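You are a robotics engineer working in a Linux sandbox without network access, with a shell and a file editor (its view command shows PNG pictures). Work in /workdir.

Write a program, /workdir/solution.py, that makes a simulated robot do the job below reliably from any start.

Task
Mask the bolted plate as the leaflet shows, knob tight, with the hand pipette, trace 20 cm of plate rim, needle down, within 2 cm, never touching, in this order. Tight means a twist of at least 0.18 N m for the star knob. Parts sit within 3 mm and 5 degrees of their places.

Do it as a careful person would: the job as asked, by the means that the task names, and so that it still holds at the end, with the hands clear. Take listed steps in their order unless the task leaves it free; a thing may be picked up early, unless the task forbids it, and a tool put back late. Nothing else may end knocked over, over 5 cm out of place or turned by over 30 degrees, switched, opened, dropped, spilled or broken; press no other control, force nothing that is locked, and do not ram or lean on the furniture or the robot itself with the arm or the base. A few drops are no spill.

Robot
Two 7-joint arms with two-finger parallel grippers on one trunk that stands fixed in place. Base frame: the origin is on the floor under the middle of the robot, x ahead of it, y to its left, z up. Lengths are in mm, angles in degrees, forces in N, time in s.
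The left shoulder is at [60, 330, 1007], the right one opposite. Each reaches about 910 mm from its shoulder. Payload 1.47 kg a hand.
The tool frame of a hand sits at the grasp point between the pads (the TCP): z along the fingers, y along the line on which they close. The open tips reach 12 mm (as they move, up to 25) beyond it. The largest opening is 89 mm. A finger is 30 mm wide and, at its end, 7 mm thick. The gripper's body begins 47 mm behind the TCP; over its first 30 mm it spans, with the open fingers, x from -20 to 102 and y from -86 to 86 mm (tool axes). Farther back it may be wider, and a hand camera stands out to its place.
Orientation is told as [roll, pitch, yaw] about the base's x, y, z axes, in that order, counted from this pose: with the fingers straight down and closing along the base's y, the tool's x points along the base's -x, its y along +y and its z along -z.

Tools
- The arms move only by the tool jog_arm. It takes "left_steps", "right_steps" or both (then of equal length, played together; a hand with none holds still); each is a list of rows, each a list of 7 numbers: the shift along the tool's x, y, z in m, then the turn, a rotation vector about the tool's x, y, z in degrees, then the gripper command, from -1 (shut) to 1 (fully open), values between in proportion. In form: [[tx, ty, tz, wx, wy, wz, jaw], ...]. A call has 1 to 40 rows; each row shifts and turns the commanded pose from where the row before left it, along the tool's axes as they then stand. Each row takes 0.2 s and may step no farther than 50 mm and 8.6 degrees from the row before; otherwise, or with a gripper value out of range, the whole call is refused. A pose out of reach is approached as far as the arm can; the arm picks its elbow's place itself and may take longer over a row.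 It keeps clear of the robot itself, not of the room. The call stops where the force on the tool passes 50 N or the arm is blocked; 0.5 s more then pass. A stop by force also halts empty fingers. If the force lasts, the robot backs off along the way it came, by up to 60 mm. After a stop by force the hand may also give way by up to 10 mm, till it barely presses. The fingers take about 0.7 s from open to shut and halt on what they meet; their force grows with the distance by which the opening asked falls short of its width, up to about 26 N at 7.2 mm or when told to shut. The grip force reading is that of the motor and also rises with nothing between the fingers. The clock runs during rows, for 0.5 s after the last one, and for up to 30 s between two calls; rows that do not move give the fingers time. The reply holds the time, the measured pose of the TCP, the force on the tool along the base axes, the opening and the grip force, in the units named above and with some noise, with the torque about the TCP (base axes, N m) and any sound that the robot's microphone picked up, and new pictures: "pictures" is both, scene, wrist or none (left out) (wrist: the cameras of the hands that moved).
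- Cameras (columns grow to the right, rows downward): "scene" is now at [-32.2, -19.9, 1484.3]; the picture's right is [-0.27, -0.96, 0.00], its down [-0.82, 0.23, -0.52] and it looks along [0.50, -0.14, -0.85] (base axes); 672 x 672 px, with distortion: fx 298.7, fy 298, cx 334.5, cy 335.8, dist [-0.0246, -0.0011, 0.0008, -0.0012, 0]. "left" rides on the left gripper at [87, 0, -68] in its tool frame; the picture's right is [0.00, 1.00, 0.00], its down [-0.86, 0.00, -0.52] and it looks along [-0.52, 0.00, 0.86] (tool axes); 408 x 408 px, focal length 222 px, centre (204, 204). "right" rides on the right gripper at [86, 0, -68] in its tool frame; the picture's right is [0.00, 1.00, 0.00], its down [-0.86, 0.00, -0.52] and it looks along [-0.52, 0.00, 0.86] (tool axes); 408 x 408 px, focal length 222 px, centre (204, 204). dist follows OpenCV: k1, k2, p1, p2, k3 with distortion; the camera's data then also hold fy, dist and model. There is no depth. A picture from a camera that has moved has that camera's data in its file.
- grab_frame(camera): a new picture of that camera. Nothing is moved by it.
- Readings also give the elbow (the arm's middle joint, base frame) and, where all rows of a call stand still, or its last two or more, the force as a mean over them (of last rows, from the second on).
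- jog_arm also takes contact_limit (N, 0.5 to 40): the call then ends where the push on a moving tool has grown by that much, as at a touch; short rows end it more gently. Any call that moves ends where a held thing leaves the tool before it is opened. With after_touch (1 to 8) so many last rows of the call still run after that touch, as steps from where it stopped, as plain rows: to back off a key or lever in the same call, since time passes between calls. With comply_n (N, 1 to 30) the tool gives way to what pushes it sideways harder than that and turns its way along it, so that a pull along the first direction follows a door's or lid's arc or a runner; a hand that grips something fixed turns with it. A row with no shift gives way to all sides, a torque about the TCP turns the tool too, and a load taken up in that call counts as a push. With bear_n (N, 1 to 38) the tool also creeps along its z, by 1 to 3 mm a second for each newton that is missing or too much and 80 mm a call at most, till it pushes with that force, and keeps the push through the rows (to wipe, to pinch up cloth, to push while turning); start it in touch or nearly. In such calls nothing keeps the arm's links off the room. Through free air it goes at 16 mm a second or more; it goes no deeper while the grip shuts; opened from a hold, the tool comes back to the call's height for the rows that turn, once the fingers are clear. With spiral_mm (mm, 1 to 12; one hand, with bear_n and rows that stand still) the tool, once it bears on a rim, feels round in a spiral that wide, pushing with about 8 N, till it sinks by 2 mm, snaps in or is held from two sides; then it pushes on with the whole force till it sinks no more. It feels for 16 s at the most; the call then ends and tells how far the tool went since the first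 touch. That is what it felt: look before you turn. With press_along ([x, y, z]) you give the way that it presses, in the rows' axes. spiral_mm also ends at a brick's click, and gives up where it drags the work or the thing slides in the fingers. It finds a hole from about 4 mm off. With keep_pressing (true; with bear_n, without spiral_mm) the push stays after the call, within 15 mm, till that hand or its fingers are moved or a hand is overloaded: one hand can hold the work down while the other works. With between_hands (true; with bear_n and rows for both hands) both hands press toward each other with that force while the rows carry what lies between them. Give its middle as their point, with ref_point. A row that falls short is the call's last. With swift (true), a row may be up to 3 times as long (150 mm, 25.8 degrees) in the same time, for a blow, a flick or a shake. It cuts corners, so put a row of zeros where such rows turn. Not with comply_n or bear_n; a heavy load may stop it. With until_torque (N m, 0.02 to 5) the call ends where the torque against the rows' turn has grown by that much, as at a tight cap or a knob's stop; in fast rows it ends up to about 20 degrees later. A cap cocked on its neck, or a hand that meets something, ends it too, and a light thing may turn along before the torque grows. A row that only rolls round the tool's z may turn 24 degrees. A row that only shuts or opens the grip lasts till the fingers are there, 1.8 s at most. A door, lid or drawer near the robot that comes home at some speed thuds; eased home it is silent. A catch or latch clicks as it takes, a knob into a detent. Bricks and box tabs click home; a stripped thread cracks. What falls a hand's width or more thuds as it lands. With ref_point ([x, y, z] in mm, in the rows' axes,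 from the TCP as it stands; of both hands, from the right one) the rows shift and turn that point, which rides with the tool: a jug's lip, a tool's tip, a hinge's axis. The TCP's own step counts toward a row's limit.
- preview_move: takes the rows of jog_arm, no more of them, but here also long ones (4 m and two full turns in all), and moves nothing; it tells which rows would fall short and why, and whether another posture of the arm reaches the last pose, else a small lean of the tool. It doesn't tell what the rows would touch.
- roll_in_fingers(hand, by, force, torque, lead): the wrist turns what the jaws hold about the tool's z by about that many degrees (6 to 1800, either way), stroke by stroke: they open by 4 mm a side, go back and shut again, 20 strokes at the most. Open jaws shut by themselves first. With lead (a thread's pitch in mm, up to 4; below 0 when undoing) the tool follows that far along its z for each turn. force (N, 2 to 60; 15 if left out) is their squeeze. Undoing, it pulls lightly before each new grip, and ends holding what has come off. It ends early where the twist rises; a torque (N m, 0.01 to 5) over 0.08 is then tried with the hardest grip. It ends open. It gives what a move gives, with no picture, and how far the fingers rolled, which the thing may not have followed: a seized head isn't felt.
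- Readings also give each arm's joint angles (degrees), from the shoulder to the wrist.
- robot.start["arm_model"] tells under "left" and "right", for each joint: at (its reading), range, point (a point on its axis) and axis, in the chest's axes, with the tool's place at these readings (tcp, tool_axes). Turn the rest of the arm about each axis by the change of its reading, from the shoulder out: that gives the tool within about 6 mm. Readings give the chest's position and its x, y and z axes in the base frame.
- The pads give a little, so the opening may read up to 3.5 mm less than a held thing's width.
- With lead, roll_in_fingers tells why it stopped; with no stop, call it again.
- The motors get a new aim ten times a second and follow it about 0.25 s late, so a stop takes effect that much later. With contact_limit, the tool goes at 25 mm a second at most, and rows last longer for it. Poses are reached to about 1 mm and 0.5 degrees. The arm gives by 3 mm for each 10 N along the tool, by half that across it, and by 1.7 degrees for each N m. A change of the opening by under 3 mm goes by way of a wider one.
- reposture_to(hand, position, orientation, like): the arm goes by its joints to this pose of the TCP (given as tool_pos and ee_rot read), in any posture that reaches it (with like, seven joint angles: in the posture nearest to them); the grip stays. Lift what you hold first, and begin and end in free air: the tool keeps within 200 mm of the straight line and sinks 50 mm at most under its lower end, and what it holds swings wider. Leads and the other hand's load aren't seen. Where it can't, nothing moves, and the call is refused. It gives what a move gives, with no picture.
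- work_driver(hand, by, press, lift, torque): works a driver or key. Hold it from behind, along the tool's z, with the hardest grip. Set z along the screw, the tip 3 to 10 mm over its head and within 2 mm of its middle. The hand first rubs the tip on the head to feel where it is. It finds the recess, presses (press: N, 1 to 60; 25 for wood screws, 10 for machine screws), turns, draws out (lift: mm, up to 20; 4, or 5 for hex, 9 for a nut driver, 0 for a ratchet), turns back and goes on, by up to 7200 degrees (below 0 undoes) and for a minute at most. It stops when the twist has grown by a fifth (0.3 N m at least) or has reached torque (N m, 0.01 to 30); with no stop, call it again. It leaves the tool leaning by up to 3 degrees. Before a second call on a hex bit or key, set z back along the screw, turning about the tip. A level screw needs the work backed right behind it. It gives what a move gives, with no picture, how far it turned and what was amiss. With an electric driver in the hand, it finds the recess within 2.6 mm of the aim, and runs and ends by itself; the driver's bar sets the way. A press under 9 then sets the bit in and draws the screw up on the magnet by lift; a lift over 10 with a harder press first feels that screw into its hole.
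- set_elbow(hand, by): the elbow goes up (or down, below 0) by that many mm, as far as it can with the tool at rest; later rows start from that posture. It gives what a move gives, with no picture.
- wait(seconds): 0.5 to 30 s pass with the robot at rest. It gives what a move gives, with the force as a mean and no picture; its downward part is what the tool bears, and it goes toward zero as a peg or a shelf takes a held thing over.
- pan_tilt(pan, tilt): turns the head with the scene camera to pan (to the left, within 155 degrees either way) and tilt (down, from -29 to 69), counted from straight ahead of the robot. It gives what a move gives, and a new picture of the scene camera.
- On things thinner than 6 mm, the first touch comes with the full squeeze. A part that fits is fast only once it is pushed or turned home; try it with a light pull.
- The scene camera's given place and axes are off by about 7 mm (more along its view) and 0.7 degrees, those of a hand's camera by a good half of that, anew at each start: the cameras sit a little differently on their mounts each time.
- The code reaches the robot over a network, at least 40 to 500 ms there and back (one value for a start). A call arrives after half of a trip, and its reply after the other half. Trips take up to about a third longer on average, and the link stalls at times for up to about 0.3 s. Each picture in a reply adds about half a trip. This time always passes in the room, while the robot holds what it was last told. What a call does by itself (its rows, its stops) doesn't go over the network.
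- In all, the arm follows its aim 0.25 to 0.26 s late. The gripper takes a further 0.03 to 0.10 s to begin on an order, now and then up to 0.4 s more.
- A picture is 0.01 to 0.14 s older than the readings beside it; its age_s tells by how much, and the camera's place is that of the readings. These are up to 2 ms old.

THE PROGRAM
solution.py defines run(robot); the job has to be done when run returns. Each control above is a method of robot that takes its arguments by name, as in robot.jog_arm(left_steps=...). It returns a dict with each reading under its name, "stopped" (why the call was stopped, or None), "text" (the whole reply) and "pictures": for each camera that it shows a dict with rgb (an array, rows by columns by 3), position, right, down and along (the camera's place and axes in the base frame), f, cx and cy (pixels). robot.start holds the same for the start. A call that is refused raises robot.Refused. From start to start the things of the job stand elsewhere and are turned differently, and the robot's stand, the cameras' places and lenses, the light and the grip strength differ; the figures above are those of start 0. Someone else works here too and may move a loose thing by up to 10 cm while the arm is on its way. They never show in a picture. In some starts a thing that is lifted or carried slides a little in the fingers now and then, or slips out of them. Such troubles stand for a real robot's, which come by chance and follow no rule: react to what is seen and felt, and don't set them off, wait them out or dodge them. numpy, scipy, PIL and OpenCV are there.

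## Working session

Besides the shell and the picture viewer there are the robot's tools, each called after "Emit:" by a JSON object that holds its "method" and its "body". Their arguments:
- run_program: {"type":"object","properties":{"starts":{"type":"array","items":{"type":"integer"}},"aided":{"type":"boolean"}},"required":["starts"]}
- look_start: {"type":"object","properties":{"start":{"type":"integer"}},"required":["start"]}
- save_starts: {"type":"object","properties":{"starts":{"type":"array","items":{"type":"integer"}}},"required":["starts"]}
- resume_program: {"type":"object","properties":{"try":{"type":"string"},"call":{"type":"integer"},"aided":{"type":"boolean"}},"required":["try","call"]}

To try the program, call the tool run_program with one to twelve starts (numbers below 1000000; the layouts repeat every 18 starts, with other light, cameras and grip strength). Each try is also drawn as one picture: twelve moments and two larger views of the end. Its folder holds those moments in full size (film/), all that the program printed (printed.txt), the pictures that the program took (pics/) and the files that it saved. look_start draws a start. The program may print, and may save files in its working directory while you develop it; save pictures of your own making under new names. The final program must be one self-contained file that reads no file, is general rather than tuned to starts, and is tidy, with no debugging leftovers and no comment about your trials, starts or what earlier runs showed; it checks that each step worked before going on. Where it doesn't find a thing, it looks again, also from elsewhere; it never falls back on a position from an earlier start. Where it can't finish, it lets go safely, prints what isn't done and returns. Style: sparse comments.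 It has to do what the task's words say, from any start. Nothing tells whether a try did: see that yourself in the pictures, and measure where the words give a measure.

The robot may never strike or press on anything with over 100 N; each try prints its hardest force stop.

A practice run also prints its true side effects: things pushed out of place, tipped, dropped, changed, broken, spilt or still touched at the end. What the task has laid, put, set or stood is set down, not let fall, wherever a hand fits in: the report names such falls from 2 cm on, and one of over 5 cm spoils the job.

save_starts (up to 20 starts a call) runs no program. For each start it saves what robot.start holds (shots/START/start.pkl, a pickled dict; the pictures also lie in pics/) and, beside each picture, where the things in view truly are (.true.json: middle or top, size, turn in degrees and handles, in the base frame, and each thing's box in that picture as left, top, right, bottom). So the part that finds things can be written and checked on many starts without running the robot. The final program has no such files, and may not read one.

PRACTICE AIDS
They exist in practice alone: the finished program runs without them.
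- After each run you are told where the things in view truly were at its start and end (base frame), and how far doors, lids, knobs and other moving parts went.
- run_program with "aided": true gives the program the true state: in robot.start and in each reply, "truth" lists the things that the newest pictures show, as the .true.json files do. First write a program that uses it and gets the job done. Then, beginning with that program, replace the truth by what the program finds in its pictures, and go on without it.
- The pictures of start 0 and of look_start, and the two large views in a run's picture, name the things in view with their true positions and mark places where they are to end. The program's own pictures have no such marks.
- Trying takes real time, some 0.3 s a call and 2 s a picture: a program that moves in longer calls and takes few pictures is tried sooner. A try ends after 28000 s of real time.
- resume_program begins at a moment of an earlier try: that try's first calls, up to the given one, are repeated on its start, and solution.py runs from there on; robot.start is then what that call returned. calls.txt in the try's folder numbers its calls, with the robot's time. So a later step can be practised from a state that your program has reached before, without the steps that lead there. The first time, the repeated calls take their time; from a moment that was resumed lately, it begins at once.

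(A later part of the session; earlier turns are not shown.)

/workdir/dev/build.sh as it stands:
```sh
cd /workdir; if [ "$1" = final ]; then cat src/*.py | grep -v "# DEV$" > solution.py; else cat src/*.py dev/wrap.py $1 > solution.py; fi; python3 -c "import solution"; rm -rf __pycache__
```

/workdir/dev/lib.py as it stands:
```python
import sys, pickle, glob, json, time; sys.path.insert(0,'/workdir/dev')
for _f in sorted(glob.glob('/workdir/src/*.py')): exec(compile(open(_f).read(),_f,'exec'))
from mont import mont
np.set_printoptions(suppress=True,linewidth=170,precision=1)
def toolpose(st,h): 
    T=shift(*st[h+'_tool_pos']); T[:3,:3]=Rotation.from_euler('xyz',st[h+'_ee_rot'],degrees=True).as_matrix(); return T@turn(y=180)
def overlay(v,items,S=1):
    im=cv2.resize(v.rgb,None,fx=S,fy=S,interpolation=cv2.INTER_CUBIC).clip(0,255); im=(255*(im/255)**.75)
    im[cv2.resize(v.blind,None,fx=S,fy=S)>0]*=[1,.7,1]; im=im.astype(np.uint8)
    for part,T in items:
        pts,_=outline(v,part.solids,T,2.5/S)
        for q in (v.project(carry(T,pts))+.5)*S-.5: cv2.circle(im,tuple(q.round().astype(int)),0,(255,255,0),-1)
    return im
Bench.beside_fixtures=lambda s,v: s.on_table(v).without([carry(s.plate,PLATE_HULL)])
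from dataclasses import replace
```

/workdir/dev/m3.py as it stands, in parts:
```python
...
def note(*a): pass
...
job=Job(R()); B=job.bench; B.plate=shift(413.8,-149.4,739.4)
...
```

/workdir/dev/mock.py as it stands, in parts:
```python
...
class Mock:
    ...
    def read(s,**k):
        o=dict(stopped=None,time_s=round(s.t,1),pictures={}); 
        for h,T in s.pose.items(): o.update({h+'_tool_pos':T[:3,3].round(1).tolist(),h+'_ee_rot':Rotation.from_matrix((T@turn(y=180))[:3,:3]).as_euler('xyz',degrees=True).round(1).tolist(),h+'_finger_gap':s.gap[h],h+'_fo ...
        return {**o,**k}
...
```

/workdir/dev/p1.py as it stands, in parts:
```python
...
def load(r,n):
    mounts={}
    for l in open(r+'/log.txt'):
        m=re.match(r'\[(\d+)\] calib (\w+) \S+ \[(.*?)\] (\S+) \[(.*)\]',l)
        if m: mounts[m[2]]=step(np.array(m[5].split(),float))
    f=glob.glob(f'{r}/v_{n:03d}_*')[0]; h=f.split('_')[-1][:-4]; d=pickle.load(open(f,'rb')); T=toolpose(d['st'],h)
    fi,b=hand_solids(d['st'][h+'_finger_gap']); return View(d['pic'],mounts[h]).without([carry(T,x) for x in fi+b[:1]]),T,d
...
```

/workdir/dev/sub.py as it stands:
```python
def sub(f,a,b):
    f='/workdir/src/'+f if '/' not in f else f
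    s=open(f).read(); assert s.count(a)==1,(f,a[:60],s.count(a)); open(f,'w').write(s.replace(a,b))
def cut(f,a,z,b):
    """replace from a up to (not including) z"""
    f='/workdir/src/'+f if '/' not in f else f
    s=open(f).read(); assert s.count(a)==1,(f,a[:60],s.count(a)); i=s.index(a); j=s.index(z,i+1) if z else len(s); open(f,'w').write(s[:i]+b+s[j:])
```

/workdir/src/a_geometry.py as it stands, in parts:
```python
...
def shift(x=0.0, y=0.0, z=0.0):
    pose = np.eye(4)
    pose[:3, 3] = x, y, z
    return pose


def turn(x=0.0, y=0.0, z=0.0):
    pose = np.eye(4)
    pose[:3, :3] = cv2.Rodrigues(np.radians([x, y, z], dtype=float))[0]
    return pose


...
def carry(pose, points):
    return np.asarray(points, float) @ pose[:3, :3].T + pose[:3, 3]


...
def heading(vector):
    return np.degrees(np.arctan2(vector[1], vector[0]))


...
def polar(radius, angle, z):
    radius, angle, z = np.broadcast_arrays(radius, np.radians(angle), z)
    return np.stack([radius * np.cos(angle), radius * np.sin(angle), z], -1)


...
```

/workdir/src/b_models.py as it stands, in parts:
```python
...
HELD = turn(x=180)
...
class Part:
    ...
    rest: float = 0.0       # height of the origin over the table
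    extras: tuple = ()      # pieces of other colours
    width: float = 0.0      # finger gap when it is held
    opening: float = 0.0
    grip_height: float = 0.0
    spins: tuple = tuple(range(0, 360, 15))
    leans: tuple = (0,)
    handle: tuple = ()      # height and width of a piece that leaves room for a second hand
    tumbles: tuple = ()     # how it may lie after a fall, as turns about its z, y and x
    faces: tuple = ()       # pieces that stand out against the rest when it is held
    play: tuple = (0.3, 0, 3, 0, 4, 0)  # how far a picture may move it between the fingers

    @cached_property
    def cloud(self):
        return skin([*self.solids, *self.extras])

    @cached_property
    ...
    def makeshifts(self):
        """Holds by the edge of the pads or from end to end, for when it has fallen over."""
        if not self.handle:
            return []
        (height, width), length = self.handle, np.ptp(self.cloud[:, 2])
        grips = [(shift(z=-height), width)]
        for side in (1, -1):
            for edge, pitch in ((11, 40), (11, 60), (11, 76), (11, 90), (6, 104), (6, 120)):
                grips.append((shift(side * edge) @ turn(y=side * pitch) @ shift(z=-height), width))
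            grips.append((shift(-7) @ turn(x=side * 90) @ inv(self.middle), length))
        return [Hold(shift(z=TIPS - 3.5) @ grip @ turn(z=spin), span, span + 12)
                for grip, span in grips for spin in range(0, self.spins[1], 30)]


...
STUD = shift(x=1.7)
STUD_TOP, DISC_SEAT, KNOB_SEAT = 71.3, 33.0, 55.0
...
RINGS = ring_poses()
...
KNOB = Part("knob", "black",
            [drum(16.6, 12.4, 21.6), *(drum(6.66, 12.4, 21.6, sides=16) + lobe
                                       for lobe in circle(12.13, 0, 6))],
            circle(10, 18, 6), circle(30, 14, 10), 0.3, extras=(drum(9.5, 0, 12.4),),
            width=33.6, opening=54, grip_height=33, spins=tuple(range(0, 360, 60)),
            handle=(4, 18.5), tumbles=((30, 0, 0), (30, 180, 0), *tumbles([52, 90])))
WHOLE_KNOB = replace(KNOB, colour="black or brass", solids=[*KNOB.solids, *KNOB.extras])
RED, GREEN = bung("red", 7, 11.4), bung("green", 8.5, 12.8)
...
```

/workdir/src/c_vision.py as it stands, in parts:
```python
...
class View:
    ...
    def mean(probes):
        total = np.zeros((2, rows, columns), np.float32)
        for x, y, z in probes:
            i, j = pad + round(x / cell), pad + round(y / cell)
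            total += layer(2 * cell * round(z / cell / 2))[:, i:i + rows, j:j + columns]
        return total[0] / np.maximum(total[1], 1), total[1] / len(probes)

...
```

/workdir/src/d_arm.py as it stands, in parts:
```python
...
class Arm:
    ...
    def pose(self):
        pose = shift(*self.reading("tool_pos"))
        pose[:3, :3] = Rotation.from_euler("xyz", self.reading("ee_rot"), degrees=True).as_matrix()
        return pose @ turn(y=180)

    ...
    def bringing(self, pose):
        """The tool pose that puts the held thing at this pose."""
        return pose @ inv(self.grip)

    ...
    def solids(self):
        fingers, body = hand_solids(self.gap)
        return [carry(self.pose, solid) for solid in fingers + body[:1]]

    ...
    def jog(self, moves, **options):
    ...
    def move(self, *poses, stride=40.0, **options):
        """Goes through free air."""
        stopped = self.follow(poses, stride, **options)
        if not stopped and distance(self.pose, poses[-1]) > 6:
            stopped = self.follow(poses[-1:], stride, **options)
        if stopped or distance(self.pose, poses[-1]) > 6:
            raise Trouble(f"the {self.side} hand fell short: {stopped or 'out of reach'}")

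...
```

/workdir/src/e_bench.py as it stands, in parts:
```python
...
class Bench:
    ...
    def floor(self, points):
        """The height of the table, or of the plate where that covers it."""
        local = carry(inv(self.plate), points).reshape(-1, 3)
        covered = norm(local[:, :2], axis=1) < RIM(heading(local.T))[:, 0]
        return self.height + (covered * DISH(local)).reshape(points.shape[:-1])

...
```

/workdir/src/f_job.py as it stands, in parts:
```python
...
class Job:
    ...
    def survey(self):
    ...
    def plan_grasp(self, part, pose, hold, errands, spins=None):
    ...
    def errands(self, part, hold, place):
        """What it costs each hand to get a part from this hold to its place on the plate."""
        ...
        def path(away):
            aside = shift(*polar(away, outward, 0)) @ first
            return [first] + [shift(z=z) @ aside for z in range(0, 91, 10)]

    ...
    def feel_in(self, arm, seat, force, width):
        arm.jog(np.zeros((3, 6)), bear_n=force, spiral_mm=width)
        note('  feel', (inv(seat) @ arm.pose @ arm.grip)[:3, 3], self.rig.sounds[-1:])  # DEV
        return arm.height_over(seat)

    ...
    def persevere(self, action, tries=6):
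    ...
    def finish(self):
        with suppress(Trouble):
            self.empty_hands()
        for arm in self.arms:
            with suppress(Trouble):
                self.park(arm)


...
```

Emit:
{"method": "run_program", "body": {"starts": [311,313,314,315,321,322], "aided": true}}

```text
start 311: the program ran to its end; ended at 607 s after 149 calls; force stops 0; side effects: none; picture: runs/023_start311/film.png
truly, at the start (base frame, mm): masking disc middle [571.0, 217.0, 751.0], turned -57.0 degrees; star knob middle [351.0, -603.0, 752.0], turned -98.0 degrees; masking bung middle [245.0, 201.0, 762.0], turned -88.0 degrees; masking bung middle [247.0, 153.0, 762.0], turned -88.0 degrees; masking bung middle [249.0, 105.0, 762.0], turned -88.0 degrees; masking bung middle [293.0, 203.0, 762.0], turned -88.0 degrees; masking bung middle [295.0, 155.0, 762.0], turned -88.0 degrees; masking bung middle [297.0, 107.0, 762.0], turned -88.0 degrees; masking bung middle [341.0, 205.0, 762.0], turned -88.0 degrees; masking bung middle [343.0, 157.0, 762.0], turned -88.0 degrees; masking bung middle [345.0, 109.0, 762.0], turned -88.0 degrees; hand pipette middle [348.0, -462.0, 757.0], turned -73.0 degrees; bolted seat plate middle [413.0, -150.0, 791.0], turned -90.0 degrees; plug rack middle [295.0, 155.0, 748.0], turned -88.0 degrees; leaflet middle [746.0, -168.0, 873.0], turned -93.0 degrees
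truly, at the end (base frame, mm): masking disc middle [416.0, -150.0, 784.0], turned -72.0 degrees; star knob middle [415.0, -150.0, 807.0], turned -58.0 degrees; masking bung middle [245.0, 201.0, 762.0], turned -88.0 degrees; masking bung middle [247.0, 153.0, 762.0], turned -88.0 degrees; masking bung middle [249.0, 105.0, 762.0], turned -88.0 degrees; masking bung middle [293.0, 203.0, 762.0], turned -88.0 degrees; masking bung middle [295.0, 155.0, 762.0], turned -88.0 degrees; masking bung middle [297.0, 107.0, 762.0], turned -88.0 degrees; masking bung middle [341.0, 205.0, 762.0], turned -88.0 degrees; masking bung middle [343.0, 157.0, 762.0], turned -88.0 degrees; masking bung middle [345.0, 109.0, 762.0], turned -88.0 degrees; hand pipette middle [348.0, -462.0, 757.0], turned -73.0 degrees; bolted seat plate middle [413.0, -150.0, 791.0], turned -90.0 degrees
Trying again: the knob slipped out of the fingers.
cpu 275 sim 606.5 pics 39

start 313: the program ran to its end; ended at 591 s after 136 calls; force stops 0; side effects: none; picture: runs/023_start313/film.png
truly, at the start (base frame, mm): masking disc middle [493.0, 226.0, 751.0], turned -77.0 degrees; star knob middle [416.0, -575.0, 752.0], turned -106.0 degrees; masking bung middle [251.0, 247.0, 762.0], turned -84.0 degrees; masking bung middle [256.0, 199.0, 762.0], turned -84.0 degrees; masking bung middle [261.0, 152.0, 762.0], turned -84.0 degrees; masking bung middle [299.0, 252.0, 762.0], turned -84.0 degrees; masking bung middle [304.0, 204.0, 762.0], turned -84.0 degrees; masking bung middle [308.0, 156.0, 762.0], turned -84.0 degrees; masking bung middle [347.0, 257.0, 762.0], turned -84.0 degrees; masking bung middle [351.0, 209.0, 762.0], turned -84.0 degrees; masking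 bung middle [356.0, 161.0, 762.0], turned -84.0 degrees; hand pipette middle [459.0, -509.0, 757.0], turned -85.0 degrees; bolted seat plate middle [413.0, -150.0, 791.0], turned -90.0 degrees; leaflet middle [735.0, 4.0, 873.0], turned -84.0 degrees; plug rack middle [304.0, 204.0, 748.0], turned -84.0 degrees
truly, at the end (base frame, mm): masking disc middle [415.0, -150.0, 784.0], turned -92.0 degrees; star knob middle [415.0, -150.0, 807.0], turned 3.0 degrees; masking bung middle [251.0, 247.0, 762.0], turned -84.0 degrees; masking bung middle [256.0, 199.0, 762.0], turned -84.0 degrees; masking bung middle [261.0, 152.0, 762.0], turned -84.0 degrees; masking bung middle [299.0, 252.0, 762.0], turned -84.0 degrees; masking bung middle [304.0, 204.0, 762.0], turned -84.0 degrees; masking bung middle [308.0, 156.0, 762.0], turned -84.0 degrees; masking bung middle [347.0, 257.0, 762.0], turned -84.0 degrees; masking bung middle [351.0, 209.0, 762.0], turned -84.0 degrees; masking bung middle [356.0, 161.0, 762.0], turned -84.0 degrees; hand pipette middle [459.0, -509.0, 757.0], turned -85.0 degrees; bolted seat plate middle [413.0, -150.0, 791.0], turned -90.0 degrees
Trying again: the knob slipped out of the fingers.
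cpu 309 sim 591.3 pics 34

start 314: the program ran to its end; ended at 477 s after 114 calls; force stops 0; side effects: none; picture: runs/023_start314/film.png
truly, at the start (base frame, mm): masking disc middle [538.0, 194.0, 751.0], turned -92.0 degrees; star knob middle [278.0, -440.0, 752.0], turned -89.0 degrees; masking bung middle [257.0, 253.0, 762.0], turned -96.0 degrees; masking bung middle [253.0, 206.0, 762.0], turned -96.0 degrees; masking bung middle [248.0, 158.0, 762.0], turned -96.0 degrees; masking bung middle [305.0, 249.0, 762.0], turned -96.0 degrees; masking bung middle [300.0, 201.0, 762.0], turned -96.0 degrees; masking bung middle [296.0, 153.0, 762.0], turned -96.0 degrees; masking bung middle [353.0, 244.0, 762.0], turned -96.0 degrees; masking bung middle [348.0, 196.0, 762.0], turned -96.0 degrees; masking bung middle [343.0, 148.0, 762.0], turned -96.0 degrees; hand pipette middle [473.0, -489.0, 757.0], turned -91.0 degrees; bolted seat plate middle [413.0, -150.0, 791.0], turned -90.0 degrees; plug rack middle [300.0, 201.0, 748.0], turned -96.0 degrees; leaflet middle [755.0, -148.0, 873.0], turned -97.0 degrees
truly, at the end (base frame, mm): masking disc middle [415.0, -151.0, 784.0], turned -92.0 degrees; star knob middle [409.0, -233.0, 784.0], turned -29.0 degrees; masking bung middle [257.0, 253.0, 762.0], turned -96.0 degrees; masking bung middle [253.0, 206.0, 762.0], turned -96.0 degrees; masking bung middle [248.0, 158.0, 762.0], turned -96.0 degrees; masking bung middle [305.0, 249.0, 762.0], turned -96.0 degrees; masking bung middle [300.0, 201.0, 762.0], turned -96.0 degrees; masking bung middle [296.0, 153.0, 762.0], turned -96.0 degrees; masking bung middle [353.0, 244.0, 762.0], turned -96.0 degrees; masking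 bung middle [348.0, 196.0, 762.0], turned -96.0 degrees; masking bung middle [343.0, 148.0, 762.0], turned -96.0 degrees; hand pipette middle [473.0, -489.0, 757.0], turned -91.0 degrees; bolted seat plate middle [413.0, -150.0, 791.0], turned -90.0 degrees
Trying again: the knob slipped out of the fingers.
Trying again: the knob could not be picked up again.
Trying again: the knob could not be picked up again.
cpu 664 sim 476.4 pics 36

start 315: the program ran to its end; ended at 581 s after 129 calls; force stops 0; side effects: none; picture: runs/023_start315/film.png
truly, at the start (base frame, mm): masking disc middle [525.0, 232.0, 751.0], turned -61.0 degrees; star knob middle [331.0, -487.0, 752.0], turned -68.0 degrees; masking bung middle [271.0, 289.0, 762.0], turned -84.0 degrees; masking bung middle [276.0, 241.0, 762.0], turned -84.0 degrees; masking bung middle [281.0, 194.0, 762.0], turned -84.0 degrees; masking bung middle [319.0, 294.0, 762.0], turned -84.0 degrees; masking bung middle [324.0, 247.0, 762.0], turned -84.0 degrees; masking bung middle [329.0, 199.0, 762.0], turned -84.0 degrees; masking bung middle [366.0, 300.0, 762.0], turned -84.0 degrees; masking bung middle [372.0, 252.0, 762.0], turned -84.0 degrees; masking bung middle [377.0, 204.0, 762.0], turned -84.0 degrees; hand pipette middle [487.0, -480.0, 757.0], turned -114.0 degrees; bolted seat plate middle [413.0, -150.0, 791.0], turned -90.0 degrees; plug rack middle [324.0, 247.0, 748.0], turned -84.0 degrees; leaflet middle [664.0, -111.0, 873.0], turned -102.0 degrees
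truly, at the end (base frame, mm): masking disc middle [414.0, -150.0, 784.0], turned -76.0 degrees; star knob middle [332.0, -51.0, 787.0], turned 123.0 degrees; masking bung middle [271.0, 289.0, 762.0], turned -84.0 degrees; masking bung middle [276.0, 241.0, 762.0], turned -84.0 degrees; masking bung middle [281.0, 194.0, 762.0], turned -84.0 degrees; masking bung middle [319.0, 294.0, 762.0], turned -84.0 degrees; masking bung middle [324.0, 247.0, 762.0], turned -84.0 degrees; masking bung middle [329.0, 199.0, 762.0], turned -84.0 degrees; masking bung middle [366.0, 300.0, 762.0], turned -84.0 degrees; masking bung middle [372.0, 252.0, 762.0], turned -84.0 degrees; masking bung middle [377.0, 204.0, 762.0], turned -84.0 degrees; hand pipette middle [487.0, -480.0, 757.0], turned -114.0 degrees; bolted seat plate middle [413.0, -150.0, 791.0], turned -90.0 degrees
Trying again: the knob slipped out of the fingers.
Trying again: the knob could not be picked up again.
Trying again: the knob could not be picked up again.
cpu 926 sim 580.8 pics 43

start 321: the program ran to its end; ended at 1274 s after 246 calls; force stops 0; side effects: mask knob on the floor; picture: runs/023_start321/film.png
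truly, at the start (base frame, mm): masking disc middle [564.0, 171.0, 751.0], turned -118.0 degrees; star knob middle [394.0, -583.0, 752.0], turned -64.0 degrees; masking bung middle [254.0, 272.0, 762.0], turned -95.0 degrees; masking bung middle [249.0, 224.0, 762.0], turned -95.0 degrees; masking bung middle [245.0, 176.0, 762.0], turned -95.0 degrees; masking bung middle [301.0, 268.0, 762.0], turned -95.0 degrees; masking bung middle [297.0, 220.0, 762.0], turned -95.0 degrees; masking bung middle [293.0, 172.0, 762.0], turned -95.0 degrees; masking bung middle [349.0, 264.0, 762.0], turned -95.0 degrees; masking bung middle [345.0, 216.0, 762.0], turned -95.0 degrees; masking bung middle [341.0, 168.0, 762.0], turned -95.0 degrees; hand pipette middle [378.0, -461.0, 757.0], turned -118.0 degrees; bolted seat plate middle [413.0, -150.0, 791.0], turned -90.0 degrees; plug rack middle [297.0, 220.0, 748.0], turned -95.0 degrees; leaflet middle [661.0, -175.0, 873.0], turned -88.0 degrees
truly, at the end (base frame, mm): masking disc middle [415.0, -150.0, 784.0], turned -138.0 degrees; star knob middle [-626.0, -606.0, 14.0], turned -78.0 degrees; masking bung middle [254.0, 272.0, 762.0], turned -95.0 degrees; masking bung middle [249.0, 224.0, 762.0], turned -95.0 degrees; masking bung middle [245.0, 176.0, 762.0], turned -95.0 degrees; masking bung middle [301.0, 268.0, 762.0], turned -95.0 degrees; masking bung middle [297.0, 220.0, 762.0], turned -95.0 degrees; masking bung middle [293.0, 172.0, 762.0], turned -95.0 degrees; masking bung middle [349.0, 264.0, 762.0], turned -95.0 degrees; masking bung middle [345.0, 216.0, 762.0], turned -95.0 degrees; masking bung middle [341.0, 168.0, 762.0], turned -95.0 degrees; hand pipette middle [378.0, -461.0, 757.0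], turned -117.0 degrees; bolted seat plate middle [413.0, -150.0, 791.0], turned -90.0 degrees
Trying again: the knob slipped out of the fingers.
Trying again: the knob was not found again.
Trying again: the knob was not found.
cpu 1468 sim 1273.9 pics 87

start 322: the program ran to its end; ended at 476 s after 106 calls; force stops 0; side effects: none; picture: runs/023_start322/film.png
truly, at the start (base frame, mm): masking disc middle [533.0, 208.0, 751.0], turned -113.0 degrees; star knob middle [274.0, -557.0, 752.0], turned -96.0 degrees; masking bung middle [250.0, 207.0, 762.0], turned -75.0 degrees; masking bung middle [263.0, 160.0, 762.0], turned -75.0 degrees; masking bung middle [275.0, 114.0, 762.0], turned -75.0 degrees; masking bung middle [297.0, 219.0, 762.0], turned -75.0 degrees; masking bung middle [309.0, 172.0, 762.0], turned -75.0 degrees; masking bung middle [321.0, 126.0, 762.0], turned -75.0 degrees; masking bung middle [343.0, 231.0, 762.0], turned -75.0 degrees; masking bung middle [355.0, 185.0, 762.0], turned -75.0 degrees; masking bung middle [368.0, 138.0, 762.0], turned -75.0 degrees; hand pipette middle [328.0, -476.0, 757.0], turned -82.0 degrees; bolted seat plate middle [413.0, -150.0, 791.0], turned -90.0 degrees; leaflet middle [727.0, -164.0, 873.0], turned -95.0 degrees; plug rack middle [309.0, 172.0, 748.0], turned -75.0 degrees
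truly, at the end (base frame, mm): masking disc middle [415.0, -151.0, 784.0], turned -128.0 degrees; star knob middle [415.0, -150.0, 807.0], turned -119.0 degrees; masking bung middle [250.0, 207.0, 762.0], turned -75.0 degrees; masking bung middle [263.0, 160.0, 762.0], turned -75.0 degrees; masking bung middle [275.0, 114.0, 762.0], turned -75.0 degrees; masking bung middle [297.0, 219.0, 762.0], turned -75.0 degrees; masking bung middle [309.0, 172.0, 762.0], turned -75.0 degrees; masking bung middle [321.0, 126.0, 762.0], turned -75.0 degrees; masking bung middle [343.0, 231.0, 762.0], turned -75.0 degrees; masking bung middle [355.0, 185.0, 762.0], turned -75.0 degrees; masking bung middle [368.0, 138.0, 762.0], turned -75.0 degrees; hand pipette middle [328.0, -476.0, 757.0], turned -82.0 degrees; bolted seat plate middle [413.0, -150.0, 791.0], turned -90.0 degrees
Trying again: the knob slipped out of the fingers.
cpu 252 sim 475.6 pics 27
```

```bash
cd /workdir && for s in 314 315 321; do echo == $s; grep -h -E "AGAIN|STEP|DROP|fallen|stray|close|grasp failed" runs/023_start$s/log.txt | cut -c1-330; done; grep -n -A22 "plan stray" runs/023_start314/log.txt | cut -c1-220 | head -40
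```

```text
== 314
[13]   close disc [538.5 194.  750.6] err [ 0.5  0.  -0.4] 90.8 0.6 0.5 -1.3
[15] STEP OK disc
[18]   close knob [ 278.7 -441.   751.1] err [ 0.7 -1.  -0.9] 91.0 0.8 -0.6 0.1
[18] DROP knob 0.8 [ 412.  -225.   880.4]
[18] AGAIN the knob slipped out of the fingers
[24] fallen knob [ 412.  -225.1  769.5] [ 410.5 -225.1  775.1  -11.8  -67.5   72.8]
[24] plan stray knob left [inf inf inf inf inf inf inf inf inf inf inf inf inf inf inf inf inf inf inf inf inf inf inf inf inf inf inf inf inf inf inf inf inf] [673.5 -59.  799.1  42.6  -7.4 -69. ]
[24] AGAIN the knob could not be picked up again
[30] fallen knob [ 410.5 -225.1  769.5] [ 410.2 -224.9  774.9   -9.5  -68.3   72.4]
[30] plan stray knob left [inf inf inf inf inf inf inf inf inf inf inf inf inf inf inf inf inf inf inf inf inf inf inf inf inf inf inf inf inf inf inf inf inf] [673.7 -59.  798.8  43.2  -6.  -68.3]
[30] AGAIN the knob could not be picked up again
[36] fallen knob [ 410.2 -224.9  769.5] [ 409.7 -224.9  774.7   -7.2  -67.5   73.4]
[36] plan stray knob left [inf inf inf inf inf inf inf inf inf inf inf inf inf inf inf inf inf inf inf inf inf inf inf inf inf inf inf inf inf inf inf inf inf] [673.6 -59.  798.9  42.5  -4.6 -10.2]
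[36] AGAIN the knob could not be picked up again
[36] STEP FAILED the knob could not be picked up again
== 315
[13]   close disc [524.9 232.3 751. ] err [-0.1  0.3  0. ] 89.0 0.9 -0.2 -0.1
[15] STEP OK disc
[18]   close knob [ 330.9 -488.   751.5] err [-0.1 -1.  -0.5] 92.7 1.1 -1.9 0.1
[18] DROP knob 0.5 [ 418.8 -343.   879.5]
[18] AGAIN the knob slipped out of the fingers
[24] fallen knob [ 418.6 -342.9  807. ] False
[31] fallen knob [322.1 -52.  784.1] [323.6 -51.8 779.2  75.    3.9  66. ]
[31] plan stray knob left [inf inf inf inf inf inf inf inf inf inf inf inf inf inf inf inf inf inf inf inf inf inf inf inf inf inf inf inf inf inf inf inf inf] [477.5 -52.8 801.   -2.5  48.6  39.1]
[31] AGAIN the knob could not be picked up again
[37] fallen knob [323.6 -51.8 776.4] [323.6 -51.8 779.7  76.3   4.2  64.5]
[37] plan stray knob left [inf inf inf inf inf inf inf inf inf inf inf inf inf inf inf inf inf inf inf inf inf inf inf inf inf inf inf inf inf inf inf inf inf] [477.7 -52.8 801.   -2.7  49.7  39.2]
[37] AGAIN the knob could not be picked up again
[43] fallen knob [323.6 -51.8 776.4] [323.4 -51.8 779.4  75.6   4.5  65.3]
[43] plan stray knob left [inf inf inf inf inf inf inf inf inf inf inf inf inf inf inf inf inf inf inf inf inf inf inf inf inf inf inf inf inf inf inf inf inf] [477.3 -52.8 801.   -2.9  49.1  39.3]
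[43] AGAIN the knob could not be picked up again
[43] STEP FAILED the knob could not be picked up again
== 321
[13]   close disc [563.8 171.5 751. ] err [-0.2  0.5 -0. ] 95.5 -0.1 0.1 0.8
[15] STEP OK disc
[18]   close knob [ 393.8 -582.5  751.5] err [-0.2  0.5 -0.5] 73.1 -0.5 -0.6 0.8
[18] DROP knob 0.15 [ 432.8 -524.3  849.1]
[18] AGAIN the knob slipped out of the fingers
[21] fallen knob [ 432.7 -524.2  740. ] False
[28] fallen knob [ 517.5 -214.7  801.5] False
[31] fallen knob [ 443.1 -149.3  770. ] False
[34] fallen knob [ 504.9 -497.3  740. ] False
[37] fallen knob [ 276.9 -482.5  740. ] False
[40] fallen knob [ 666.6 -404.7  740. ] False
[43] fallen knob [668.6 104.4 740. ] False
[46] fallen knob [279.5 185.1 740. ] False
[49] fallen knob [507.6 198.2 740. ] False
[49] AGAIN the knob was not found again
[56] AGAIN the knob was not found
[59] fallen knob [ 413.1 -149.2  770. ] False
[66] fallen knob [ 508.9 -211.8  812. ] False
[69] fallen knob [ 443.1 -149.3  770. ] False
[72] fallen knob [ 666.6 -404.7  740. ] False
[75] fallen knob [507.6 198.2 740. ] False
[78] fallen knob [279.5 185.1 740. ] False
[81] fallen knob [ 504.9 -497.3  740. ] False
[84] fallen knob [668.6 104.4 740. ] False
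[87] fallen knob [ 276.9 -482.5  740. ] False
[87] AGAIN the knob was not found again
[87] STEP FAILED the knob was not found again
108:[24] plan stray knob left [inf inf inf inf inf inf inf inf inf inf inf inf inf inf inf inf inf inf inf inf inf inf inf inf inf inf inf inf inf inf inf inf inf] [673.5 -59.  799.1  42.6  -7.4 -69. ]
109-[24] AGAIN the knob could not be picked up again
110-jog_arm r 29  t 293.1 [411.2, -226.3, 928.4] [-0.2, -0.3, 96.5] F [-0.2, -0.3, 0.8] gap 89.0 q [-7, -19, 22, 141, 9, 56, 93]  
111-PIC 24 right
112-jog_arm r 16  t 297.6 [411.0, -225.2, 930.0] [0.0, -0.3, -163.4] F [0.0, 0.4, 0.5] gap 89.0 q [7, -17, 9, 141, 3, 57, -3]  
113-PIC 25 right
114-jog_arm r 16  t 302.2 [410.6, -224.9, 930.1] [-0.1, 0.1, -63.3] F [0.5, -0.1, 0.4] gap 89.0 q [21, -17, -4, 141, -1, 56, -99]  
115-PIC 26 right
116-jog_arm r 29  t 339.0 [411.1, -224.9, 846.2] [0.1, 0.1, 96.8] F [-0.4, -0.8, -0.2] gap 89.0 q [-2, -9, 19, 148, 4, 40, 97]  
117-PIC 27 right
118-jog_arm r 16  t 343.6 [409.3, -225.2, 886.4] [-0.2, 0.5, -163.5] F [-0.1, 0.1, 0.2] gap 89.0 q [9, -14, 8, 146, 3, 48, -2]  
119-PIC 28 right
120-jog_arm r 16  t 348.2 [410.5, -224.7, 845.1] [-0.5, -0.1, -63.0] F [-0.1, -0.8, 0.7] gap 89.0 q [19, -8, -2, 148, -1, 41, -100]  
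121-PIC 29 right
122-[30] fallen knob [ 410.5 -225.1  769.5] [ 410.2 -224.9  774.9   -9.5  -68.3   72.4]
123:[30] plan stray knob left [inf inf inf inf inf inf inf inf inf inf inf inf inf inf inf inf inf inf inf inf inf inf inf inf inf inf inf inf inf inf inf inf inf] [673.7 -59.  798.8  43.2  -6.  -68.3]
124-[30] AGAIN the knob could not be picked up again
125-jog_arm r 29  t 385.0 [410.0, -225.6, 929.4] [-0.4, 0.0, 96.5] F [0.0, -0.2, -0.6] gap 89.0 q [-7, -19, 22, 142, 9, 56, 93]  
126-PIC 30 right
127-jog_arm r 16  t 389.5 [410.0, -225.1, 929.6] [-0.2, 0.1, -163.3] F [0.5, 0.6, -0.5] gap 89.0 q [8, -18, 8, 141, 3, 56, -3]  
128-PIC 31 right
129-jog_arm r 16  t 394.1 [409.6, -224.8, 929.6] [-0.1, 0.1, -63.1] F [0.3, -0.1, -0.6] gap 89.0 q [21, -18, -4, 141, -2, 56, -99]  
130-PIC 32 right
131-jog_arm r 29  t 430.9 [408.8, -225.0, 842.5] [0.2, -0.1, 96.3] F [-0.4, 0.1, -0.1] gap 89.0 q [-2, -8, 18, 148, 4, 40, 97]  
132-PIC 33 right
133-jog_arm r 16  t 435.5 [410.8, -225.0, 884.0] [0.4, 0.0, -163.3] F [-0.2, 0.8, -0.5] gap 89.0 q [9, -13, 8, 146, 2, 48, -1]  
134-PIC 34 right
135-jog_arm r 16  t 440.1 [410.0, -225.3, 842.6] [0.1, -0.1, -63.1] F [0.4, -0.6, -1.4] gap 89.0 q [19, -8, -2, 149, 0, 39, -100]  
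136-PIC 35 right
137-[36] fallen knob [ 410.2 -224.9  769.5] [ 409.7 -224.9  774.7   -7.2  -67.5   73.4]
138:[36] plan stray knob left [inf inf inf inf inf inf inf inf inf inf inf inf inf inf inf inf inf inf inf inf inf inf inf inf inf inf inf inf inf inf inf inf inf] [673.6 -59.  798.9  42.5  -4.6 -10.2]
139-[36] AGAIN the knob could not be picked up again
140-[36] STEP FAILED the knob could not be picked up again
141-jog_arm r 26  t 476.4 [220.0, -674.3, 1080.5] [-0.2, -0.2, 114.9] F [0.4, 0.6, 0.6] gap 89.0 q [-36, -21, -24, 117, -8, 82, 8]  
```

```bash
cd /workdir && cat dev/m3.py; sed -n 1,30p dev/cands.py
```

```text
import os; os.environ['OMP_NUM_THREADS']=os.environ['OPENBLAS_NUM_THREADS']='1'
exec(open('/workdir/dev/lib.py').read())
def note(*a): pass
class R: start=pickle.load(open('/workdir/shots/14/start.pkl','rb'))
job=Job(R()); B=job.bench; B.plate=shift(413.8,-149.4,739.4)
for a in job.arms: a.plate=B.plate
B.fitted=[(DISC,B.plate@STUD@shift(z=DISC_SEAT)),(KNOB,B.plate@STUD@shift(z=KNOB_SEAT)),(RED,B.plate@RINGS[0])]
job.origins={DISC:shift(520,200,739.4),KNOB:shift(400,-570,739.4),GREEN:shift(320,200,755.4),RED:shift(320,250,755.4)}
cases=[(GREEN,[450.1,-163.3,788.8],[-68.6,51.8,51.2]),(GREEN,[382.9,-127.4,789.9],[-69.1,-68.2,-24.]),(RED,[441,-67.7,780.4],[-73,-62.7,27.4]),(GREEN,[382.3-49.5,-288.7+150,784.8],[-.8,-95.8,-28.7]),(GREEN,[446.7,-72.1,782.7],[87.4,48.2,-5.6]),(GREEN,[363,-124.4,790.2],[-14.4,95.8,-25])]
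for a in range(0,360,60): cases.append((GREEN,np.r_[polar(29.5,a,786.)+[415.5,-149.4,0]],np.r_[polar(97,a+90,-24)]))
for part,p,ax in cases:
    pose=shift(*p)@swing(np.array(ax)/norm(ax)); t=time.time()
    plans=[(job.plan_grasp(part,pose,h,job.errands(part,h,RINGS[5])),h) for h in part.holds+part.makeshifts]
    (c,arm,g),h=min(plans,key=lambda e:e[0].cost)
    print(part.name,np.round(p),np.array([p.cost for p,_ in plans]),arm and arm.side,round(time.time()-t,1),end=' ')
    if c<np.inf:
        arm.load,arm.grip,arm.source=part,h.grip,g@h.grip; arm.rig.readings[arm.side+'_finger_gap']=h.width
        pl=job.plan_aside(arm); print('aside',round(pl.cost,1),pl.pose[:3,3]); arm.load=None
    else: print()
import os; os.environ['OMP_NUM_THREADS']=os.environ['OPENBLAS_NUM_THREADS']='1'
exec(open('/workdir/dev/lib.py').read()); cv2.setNumThreads(1)
def bench_of(r):
    mounts={}; B=Bench()
    for l in open(r+'/log.txt'):
        m=re.match(r'\[(\d+)\] calib (\w+) \S+ \[(.*?)\] (\S+) \[(.*)\]',l)
        if m: mounts[m[2]]=step(np.array(m[5].split(),float)); P=shift(*np.array(m[3].split(),float))@turn(z=float(m[4]))
    d=pickle.load(open(r+'/v_000_scene.pkl','rb')); v=View(d['pic']); B.find_fixtures(v); m=inv(v.pose)@P@inv(B.plate)@v.pose; B.plate=P
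    mounts['scene']=m@fit_outline([View(d['pic'],m)],PLATE,P,(0,)*6,(8,8,15,.7,.7,.7),(3,2)).mount
    B.find_furniture(View(d['pic'],mounts['scene'])); return B,mounts
def view_of(r,n,mounts):
    f=glob.glob(f'{r}/v_{n:03d}_*')[0]; h=f.split('_')[-1][:-4]; d=pickle.load(open(f,'rb')); v=View(d['pic'],mounts[h])
    for a in ('left','right') if h=='scene' else (h,):
        fi,b=hand_solids(d['st'][a+'_finger_gap']); v=v.without([carry(toolpose(d['st'],a),x) for x in fi+b[:1]])
    return v,h,d
def one(r):
    B,mounts=bench_of(r); out=[]
    ns=[0]+[int(m[1])-1 for l in open(r+'/log.txt') if (m:=re.match(r'\[(\d+)\] +seen',l))]
    ns+=[int(m[1])-1 for l in open(r+'/log.txt') if (m:=re.match(r'\[(\d+)\] plan (knob|pipette)',l))]
    for n in sorted(set(ns)):
        v,h,d=view_of(r,n,mounts); w=B.beside_fixtures(v); reg=B.top if h=='scene' else around(toolpose(d['st'],h)[:3,3],200)
        for part in (PIPETTE,KNOB):
            for rough in search(w,part,B.height+part.rest,reg,4):
                if not within(B.top,rough[:3,3]): continue
                fit=refine(w,part,rough); c=carry(fit.pose,[-48.5,0,0] if part is PIPETTE else [0,0,11])
                t=[t for t in d['truth'] or [] if part.name in t['name']]
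                out.append(dict(r=r,n=n,h=h,part=part.name,pose=fit.pose,rough=rough,borne=fit.borne,t=t[0] if t else None,err=(inv(fit.pose)[:3,:3]@(c-t[0]['centre'])) if t else np.full(3,999.)))
    return r,(B.plate,B.leaflet,B.top,mounts),out
if __name__=='__main__':
    from multiprocessing import Pool
```

```bash
cd /workdir && python3 - <<'EOF'
import sys; sys.path.insert(0,'dev')
from sub import *
sub('b_models.py','''    tumbles: tuple = ()     # how it may lie''','''    slants: tuple = ()      # further poses between the fingertips in which its top can be held
    tumbles: tuple = ()     # how it may lie''')
sub('b_models.py','''        grips = [(shift(z=-height), width)]
''','''        grips = [(shift(z=-height), width), *((grip, self.width) for grip in self.slants)]
''')
sub('b_models.py','''        """Holds by the edge of the pads or from end to end, for when it has fallen over."""''','''        """Holds aslant, by the edge of the pads or from end to end, for when it has fallen over."""''')
sub('b_models.py','''            handle=(4, 18.5), tumbles=''','''            slants=[shift(z=-3) @ turn(y=pitch) @ HELD @ shift(z=-16) for pitch in (44, -44)],
            handle=(4, 18.5), tumbles=''')
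EOF
cat > dev/m4.py <<'EOF'
exec(open('/workdir/dev/m3.py').read().split('cases=')[0])
B.fitted=B.fitted[:1]
for p,ax in (([410.5,-225.1,775.1],[-11.8,-67.5,72.8]),([323.6,-51.8,779.2],[75.,3.9,66.]),([400,-600,746.5],[79.,0,61.]),([300,-400,746.5],[0.,-79,61.]),([300,-400,746.5],[-79,0,61.])):
    ax=np.array(ax)/norm(ax); pose=shift(*p)@turn(z=heading(ax))@turn(y=np.degrees(np.arccos(ax[2])))
    for spin in (0,30):
        P=pose@turn(z=spin); c=carry(P,KNOB.cloud)
        plans=[(job.plan_grasp(KNOB,P,h,job.errands(KNOB,h,STUD@shift(z=KNOB_SEAT))),h) for h in KNOB.holds+KNOB.makeshifts[:6]]
        print(p,spin,round((c[:,2]-B.floor(c)).min(),1),np.array([p.cost for p,_ in plans]),[round(min(job.errands(KNOB,h,STUD@shift(z=KNOB_SEAT)).values()),1) for h in KNOB.makeshifts[2:6]])
print(KNOB.solids[1].mean(0))
EOF
python3 dev/m4.py
```

```text
[410.5, -225.1, 775.1] 0 -0.7 [ inf  3.7 14.3  inf  inf  7.8  inf  8.3  inf] [np.float64(5.7), np.float64(3.2), np.float64(0.6), np.float64(0.5)]
[410.5, -225.1, 775.1] 30 -0.8 [inf inf inf inf inf inf 9.1 inf 7. ] [np.float64(5.7), np.float64(3.2), np.float64(0.6), np.float64(0.5)]
[323.6, -51.8, 779.2] 0 -2.9 [ inf 18.5  9.3  inf  inf 20.9 16.6  8.7  8.8] [np.float64(5.7), np.float64(3.2), np.float64(0.6), np.float64(0.5)]
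[323.6, -51.8, 779.2] 30 -3.3 [ inf 18.9 10.3  inf  inf 25.7 18.3 10.1  7.5] [np.float64(5.7), np.float64(3.2), np.float64(0.6), np.float64(0.5)]
[400, -600, 746.5] 0 -0.3 [19.7 15.4  4.7  inf  inf 16.3 14.8  2.7  3.5] [np.float64(5.7), np.float64(3.2), np.float64(0.6), np.float64(0.5)]
[400, -600, 746.5] 30 -0.4 [19.6 11.4  5.8  inf  inf 13.5 17.6  4.8  1.4] [np.float64(5.7), np.float64(3.2), np.float64(0.6), np.float64(0.5)]
[300, -400, 746.5] 0 -0.3 [12.2  8.9  5.2  inf  inf 15.5 12.2  9.1  6. ] [np.float64(5.7), np.float64(3.2), np.float64(0.6), np.float64(0.5)]
[300, -400, 746.5] 30 -0.4 [12.2  7.3  7.3  inf  inf 10.8 16.8  7.3  7.8] [np.float64(5.7), np.float64(3.2), np.float64(0.6), np.float64(0.5)]
[300, -400, 746.5] 0 -0.3 [ inf 31.6 22.4  inf  inf 23.7 23.5  inf  inf] [np.float64(5.7), np.float64(3.2), np.float64(0.6), np.float64(0.5)]
[300, -400, 746.5] 30 -0.4 [ inf 35.  22.6  inf  inf 22.2 25.   inf  inf] [np.float64(5.7), np.float64(3.2), np.float64(0.6), np.float64(0.5)]
[12.1  0.  17. ]
```

```bash
cd /workdir && grep -l "feel" runs/*/log.txt | head; grep -h -B2 -A3 "  feel" runs/0[12]*/log.txt | cut -c1-260 | head -30; python3 - <<'EOF'
import sys; sys.path.insert(0,'dev')
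from sub import *
sub('f_job.py','''        arm.jog(np.zeros((3, 6)), bear_n=force, spiral_mm=width)
''','''        inward = -(inv(arm.pose) @ seat)[:3, 2]
        arm.jog(np.zeros((3, 6)), bear_n=force, spiral_mm=width, press_along=inward.tolist())
''')
EOF
cat > dev/x6.py <<'EOF'

def _run(robot):
    job = Job(robot); rng = np.random.default_rng(int(robot.start['left_tool_pos'][0] * 10))
    job.survey()
    present = Job.present
    def present2(self, arm, place, stand_off):
        seat = present(self, arm, place, stand_off)
        d = shift(*polar(dict(disc=4.5, knob=3.0).get(arm.load.name, 4.5), rng.uniform(0, 360), 0))
        arm.grip = arm.grip @ d; arm.move(arm.bringing(seat @ shift(z=stand_off)), stride=3); note('OFFSET', d[:2, 3])
        return seat
    Job.present = present2
    for action in (job.fit_disc, job.fit_knob, partial(job.fit_bung, RED, RINGS[0]), partial(job.fit_bung, GREEN, RINGS[5]), partial(job.fit_bung, GREEN, RINGS[8])):
        try: job.persevere(action, 3); note('STEP OK')
        except Trouble as e: note('STEP FAILED', e); break
    job.finish()
EOF
bash dev/build.sh dev/x6.py
```

```text
runs/011_start11/log.txt
runs/011_start5/log.txt
runs/012_start1/log.txt
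runs/012_start10/log.txt
runs/012_start12/log.txt
runs/012_start13/log.txt
runs/012_start6/log.txt
runs/012_start7/log.txt
runs/012_start8/log.txt
runs/012_start9/log.txt
[45]   press 9 [-0.9  0.   8.1] [] [-0.9 -0.3 -0.5]
jog_arm r 3 {'bear_n': 10, 'spiral_mm': 4} t 619.1 [423.8, -322.6, 832.9] [23.1, 4.6, -178.6] F [0.7, 0.9, -0.7] gap 16.4 q [12, -5, 0, 149, -36, 42, 40] snap stopped in row 3 (right hand): it sank and bears again, or is held from two sides; the commanded pose
[45]   feel [-2.8  1.1  0.7] ['snap']
jog_arm r 1  t 620.0 [423.7, -322.6, 832.8] [23.1, 4.6, -178.6] F [0.3, -0.3, 0.0] gap 26.4 q [11, -5, 0, 149, -36, 42, 40]  
jog_arm r 5  t 621.6 [419.8, -300.9, 882.8] [23.1, 4.7, -178.6] F [0.0, 0.3, 0.3] gap 26.4 q [14, -12, 2, 146, -30, 52, 36]  
jog_arm r 6  t 623.5 [502.8, -405.6, 927.5] [0.0, -0.2, 170.5] F [0.0, 0.0, -0.4] gap 26.4 q [6, -1, -16, 125, 0, 56, 0]  
--
[14]   press 5 [ 0.1 -0.8 16.4] [] [-2.   0.3  0.7]
jog_arm l 3 {'bear_n': 8, 'spiral_mm': 5} t 135.7 [414.7, -149.6, 802.1] [0.1, -0.2, 147.2] F [-5.2, 7.6, 9.6] gap 30.5 q [46, 36, 9, 96, -6, 49, 25]  
[14]   feel [ 0.1 -0.6  0.1] []
jog_arm l 1  t 137.5 [414.7, -149.6, 802.1] [0.2, -0.2, 147.2] F [-0.3, -0.2, -0.5] gap 40.9 q [46, 36, 9, 96, -6, 49, 25]  
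jog_arm l 5  t 139.1 [416.4, -151.7, 851.2] [0.2, -0.2, 147.2] F [-0.2, 0.0, -0.7] gap 40.9 q [46, 32, 9, 93, -6, 56, 24]  
jog_arm l 1  t 139.9 [413.6, -148.7, 856.7] [0.1, -0.2, 147.2] F [0.1, -1.5, 0.3] gap 40.9 q [46, 31, 9, 94, -6, 56, 24]  
--
[51]   press 9 [-0.   0.3  7.3] [] [ 0.1 -0.3 -1.9]
jog_arm r 3 {'bear_n': 10, 'spiral_mm': 4} t 589.0 [425.3, 22.5, 832.6] [-8.4, 22.3, -121.8] F [-0.1, -0.6, 0.7] gap 16.9 q [10, 13, 32, 135, 27, 17, -44] snap stopped in row 3 (right hand): it sank and bears again, or is held from two sides; the commanded pos
[51]   feel [-1.6  0.8  0.5] ['snap']
jog_arm r 1  t 589.9 [425.3, 22.5, 832.5] [-8.4, 22.3, -121.8] F [-0.6, -0.2, 0.7] gap 26.4 q [10, 13, 32, 135, 27, 17, -44]  
jog_arm r 5  t 591.5 [420.5, -0.2, 883.0] [-8.3, 22.3, -121.8] F [-0.4, 0.0, -0.1] gap 26.4 q [6, 2, 33, 137, 32, 27, -48]  
PIC 51 right
--
[39]   press 9 [0.2 0.2 5.5] [] [-1.5  0.  -0.7]
jog_arm l 3 {'bear_n': 10, 'spiral_mm': 4} t 493.3 [484.1, -240.7, 810.5] [-7.0, 18.7, 118.4] F [0.3, 1.3, -0.4] gap 13.8 q [42, 46, 16, 84, -28, 34, 11] snap stopped in row 3 (left hand): it sank and bears again, or is held from two sides; the commanded pose 
[39]   feel [-0.5  0.4 -0. ] ['snap']
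jog_arm l 1  t 494.3 [484.0, -240.8, 810.4] [-7.0, 18.7, 118.4] F [0.1, 0.1, 0.3] gap 23.6 q [42, 46, 16, 84, -28, 34, 11]  
jog_arm l 5  t 496.0 [468.5, -228.5, 862.2] [-7.0, 18.7, 118.4] F [0.0, -0.6, -1.1] gap 23.6 q [40, 38, 18, 89, -26, 37, 11]  
PIC 39 left
--
[16]   press 5 [-0.9 -0.9 20.2] [] [-0.9  0.3  1.1]
jog_arm l 3 {'bear_n': 8, 'spiral_mm': 5} t 149.0 [417.0, -151.4, 802.1] [-0.2, 0.1, 138.6] F [-4.3, 5.4, 8.5] gap 30.6 q [35, 38, 23, 94, -18, 51, 24]  
```

Emit:
{"method": "run_program", "body": {"starts": [323,324,327], "aided": true}}

```text
start 323: the program ran to its end; ended at 503 s after 139 calls; force stops 0; side effects: none; picture: runs/024_start323/film.png
truly, at the start (base frame, mm): masking disc middle [566.0, 227.0, 751.0], turned -107.0 degrees; star knob middle [341.0, -606.0, 752.0], turned -126.0 degrees; masking bung middle [256.0, 234.0, 762.0], turned -76.0 degrees; masking bung middle [268.0, 188.0, 762.0], turned -76.0 degrees; masking bung middle [280.0, 141.0, 762.0], turned -76.0 degrees; masking bung middle [303.0, 246.0, 762.0], turned -76.0 degrees; masking bung middle [314.0, 200.0, 762.0], turned -76.0 degrees; masking bung middle [326.0, 153.0, 762.0], turned -76.0 degrees; masking bung middle [349.0, 258.0, 762.0], turned -76.0 degrees; masking bung middle [361.0, 212.0, 762.0], turned -76.0 degrees; masking bung middle [373.0, 165.0, 762.0], turned -76.0 degrees; hand pipette middle [476.0, -444.0, 757.0], turned -101.0 degrees; bolted seat plate middle [413.0, -150.0, 791.0], turned -90.0 degrees; plug rack middle [314.0, 200.0, 748.0], turned -76.0 degrees; leaflet middle [693.0, -146.0, 873.0], turned -108.0 degrees
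truly, at the end (base frame, mm): masking disc middle [416.0, -150.0, 784.0], turned -122.0 degrees; star knob middle [415.0, -150.0, 807.0], turned -118.0 degrees; masking bung middle [524.0, -150.0, 790.0], turned -164.0 degrees; masking bung middle [267.0, 188.0, 762.0], turned -76.0 degrees; masking bung middle [279.0, 142.0, 762.0], turned -76.0 degrees; masking bung middle [302.0, 246.0, 762.0], turned -76.0 degrees; masking bung middle [314.0, 200.0, 762.0], turned -76.0 degrees; masking bung middle [541.0, -53.0, 810.0], turned -149.0 degrees; masking bung middle [348.0, 258.0, 762.0], turned -76.0 degrees; masking bung middle [360.0, 212.0, 762.0], turned -76.0 degrees; masking bung middle [427.0, -331.0, 812.0], turned -137.0 degrees; hand pipette middle [476.0, -444.0, 757.0], turned -101.0 degrees; bolted seat plate middle [413.0, -150.0, 791.0], turned -90.0 degrees
cpu 74 sim 502.5 pics 32

start 324: the program ran to its end; ended at 527 s after 149 calls; force stops 0; side effects: none; picture: runs/024_start324/film.png
truly, at the start (base frame, mm): masking disc middle [495.0, 219.0, 751.0], turned -85.0 degrees; star knob middle [416.0, -610.0, 752.0], turned -111.0 degrees; masking bung middle [270.0, 282.0, 762.0], turned -89.0 degrees; masking bung middle [271.0, 234.0, 762.0], turned -89.0 degrees; masking bung middle [272.0, 186.0, 762.0], turned -89.0 degrees; masking bung middle [318.0, 283.0, 762.0], turned -89.0 degrees; masking bung middle [319.0, 235.0, 762.0], turned -89.0 degrees; masking bung middle [320.0, 187.0, 762.0], turned -89.0 degrees; masking bung middle [366.0, 285.0, 762.0], turned -89.0 degrees; masking bung middle [367.0, 237.0, 762.0], turned -89.0 degrees; masking bung middle [368.0, 189.0, 762.0], turned -89.0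 degrees; hand pipette middle [343.0, -444.0, 757.0], turned -90.0 degrees; bolted seat plate middle [413.0, -150.0, 791.0], turned -90.0 degrees; plug rack middle [319.0, 235.0, 748.0], turned -89.0 degrees
truly, at the end (base frame, mm): masking disc middle [415.0, -150.0, 784.0], turned -101.0 degrees; star knob middle [415.0, -150.0, 807.0], turned -118.0 degrees; masking bung middle [270.0, 282.0, 762.0], turned -89.0 degrees; masking bung middle [524.0, -150.0, 790.0], turned -163.0 degrees; masking bung middle [272.0, 186.0, 762.0], turned -88.0 degrees; masking bung middle [318.0, 283.0, 762.0], turned -89.0 degrees; masking bung middle [319.0, 235.0, 762.0], turned -89.0 degrees; masking bung middle [541.0, -53.0, 810.0], turned -94.0 degrees; masking bung middle [366.0, 285.0, 762.0], turned -89.0 degrees; masking bung middle [367.0, 237.0, 762.0], turned -89.0 degrees; masking bung middle [427.0, -331.0, 812.0], turned -136.0 degrees; hand pipette middle [343.0, -444.0, 757.0], turned -90.0 degrees; bolted seat plate middle [413.0, -150.0, 791.0], turned -90.0 degrees
cpu 93 sim 526.9 pics 32

start 327: the program ran to its end; ended at 527 s after 147 calls; force stops 0; side effects: none; picture: runs/024_start327/film.png
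truly, at the start (base frame, mm): masking disc middle [702.0, 202.0, 751.0], turned -93.0 degrees; star knob middle [471.0, -553.0, 752.0], turned -120.0 degrees; masking bung middle [423.0, 269.0, 762.0], turned -98.0 degrees; masking bung middle [416.0, 222.0, 762.0], turned -98.0 degrees; masking bung middle [409.0, 174.0, 762.0], turned -98.0 degrees; masking bung middle [470.0, 262.0, 762.0], turned -98.0 degrees; masking bung middle [463.0, 215.0, 762.0], turned -98.0 degrees; masking bung middle [457.0, 167.0, 762.0], turned -98.0 degrees; masking bung middle [518.0, 256.0, 762.0], turned -98.0 degrees; masking bung middle [511.0, 208.0, 762.0], turned -98.0 degrees; masking bung middle [504.0, 161.0, 762.0], turned -98.0 degrees; hand pipette middle [658.0, -402.0, 757.0], turned -78.0 degrees; bolted seat plate middle [563.0, -100.0, 791.0], turned -90.0 degrees; plug rack middle [463.0, 215.0, 748.0], turned -98.0 degrees
truly, at the end (base frame, mm): masking disc middle [565.0, -101.0, 784.0], turned -92.0 degrees; star knob middle [565.0, -100.0, 807.0], turned -116.0 degrees; masking bung middle [422.0, 269.0, 762.0], turned -98.0 degrees; masking bung middle [415.0, 222.0, 762.0], turned -98.0 degrees; masking bung middle [674.0, -100.0, 790.0], turned 170.0 degrees; masking bung middle [470.0, 262.0, 762.0], turned -98.0 degrees; masking bung middle [463.0, 215.0, 762.0], turned -98.0 degrees; masking bung middle [691.0, -3.0, 810.0], turned 160.0 degrees; masking bung middle [517.0, 255.0, 762.0], turned -98.0 degrees; masking bung middle [510.0, 208.0, 762.0], turned -98.0 degrees; masking bung middle [577.0, -281.0, 812.0], turned -173.0 degrees; hand pipette middle [658.0, -402.0, 757.0], turned -78.0 degrees; bolted seat plate middle [563.0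, -100.0, 791.0], turned -90.0 degrees
cpu 80 sim 526.9 pics 32
```

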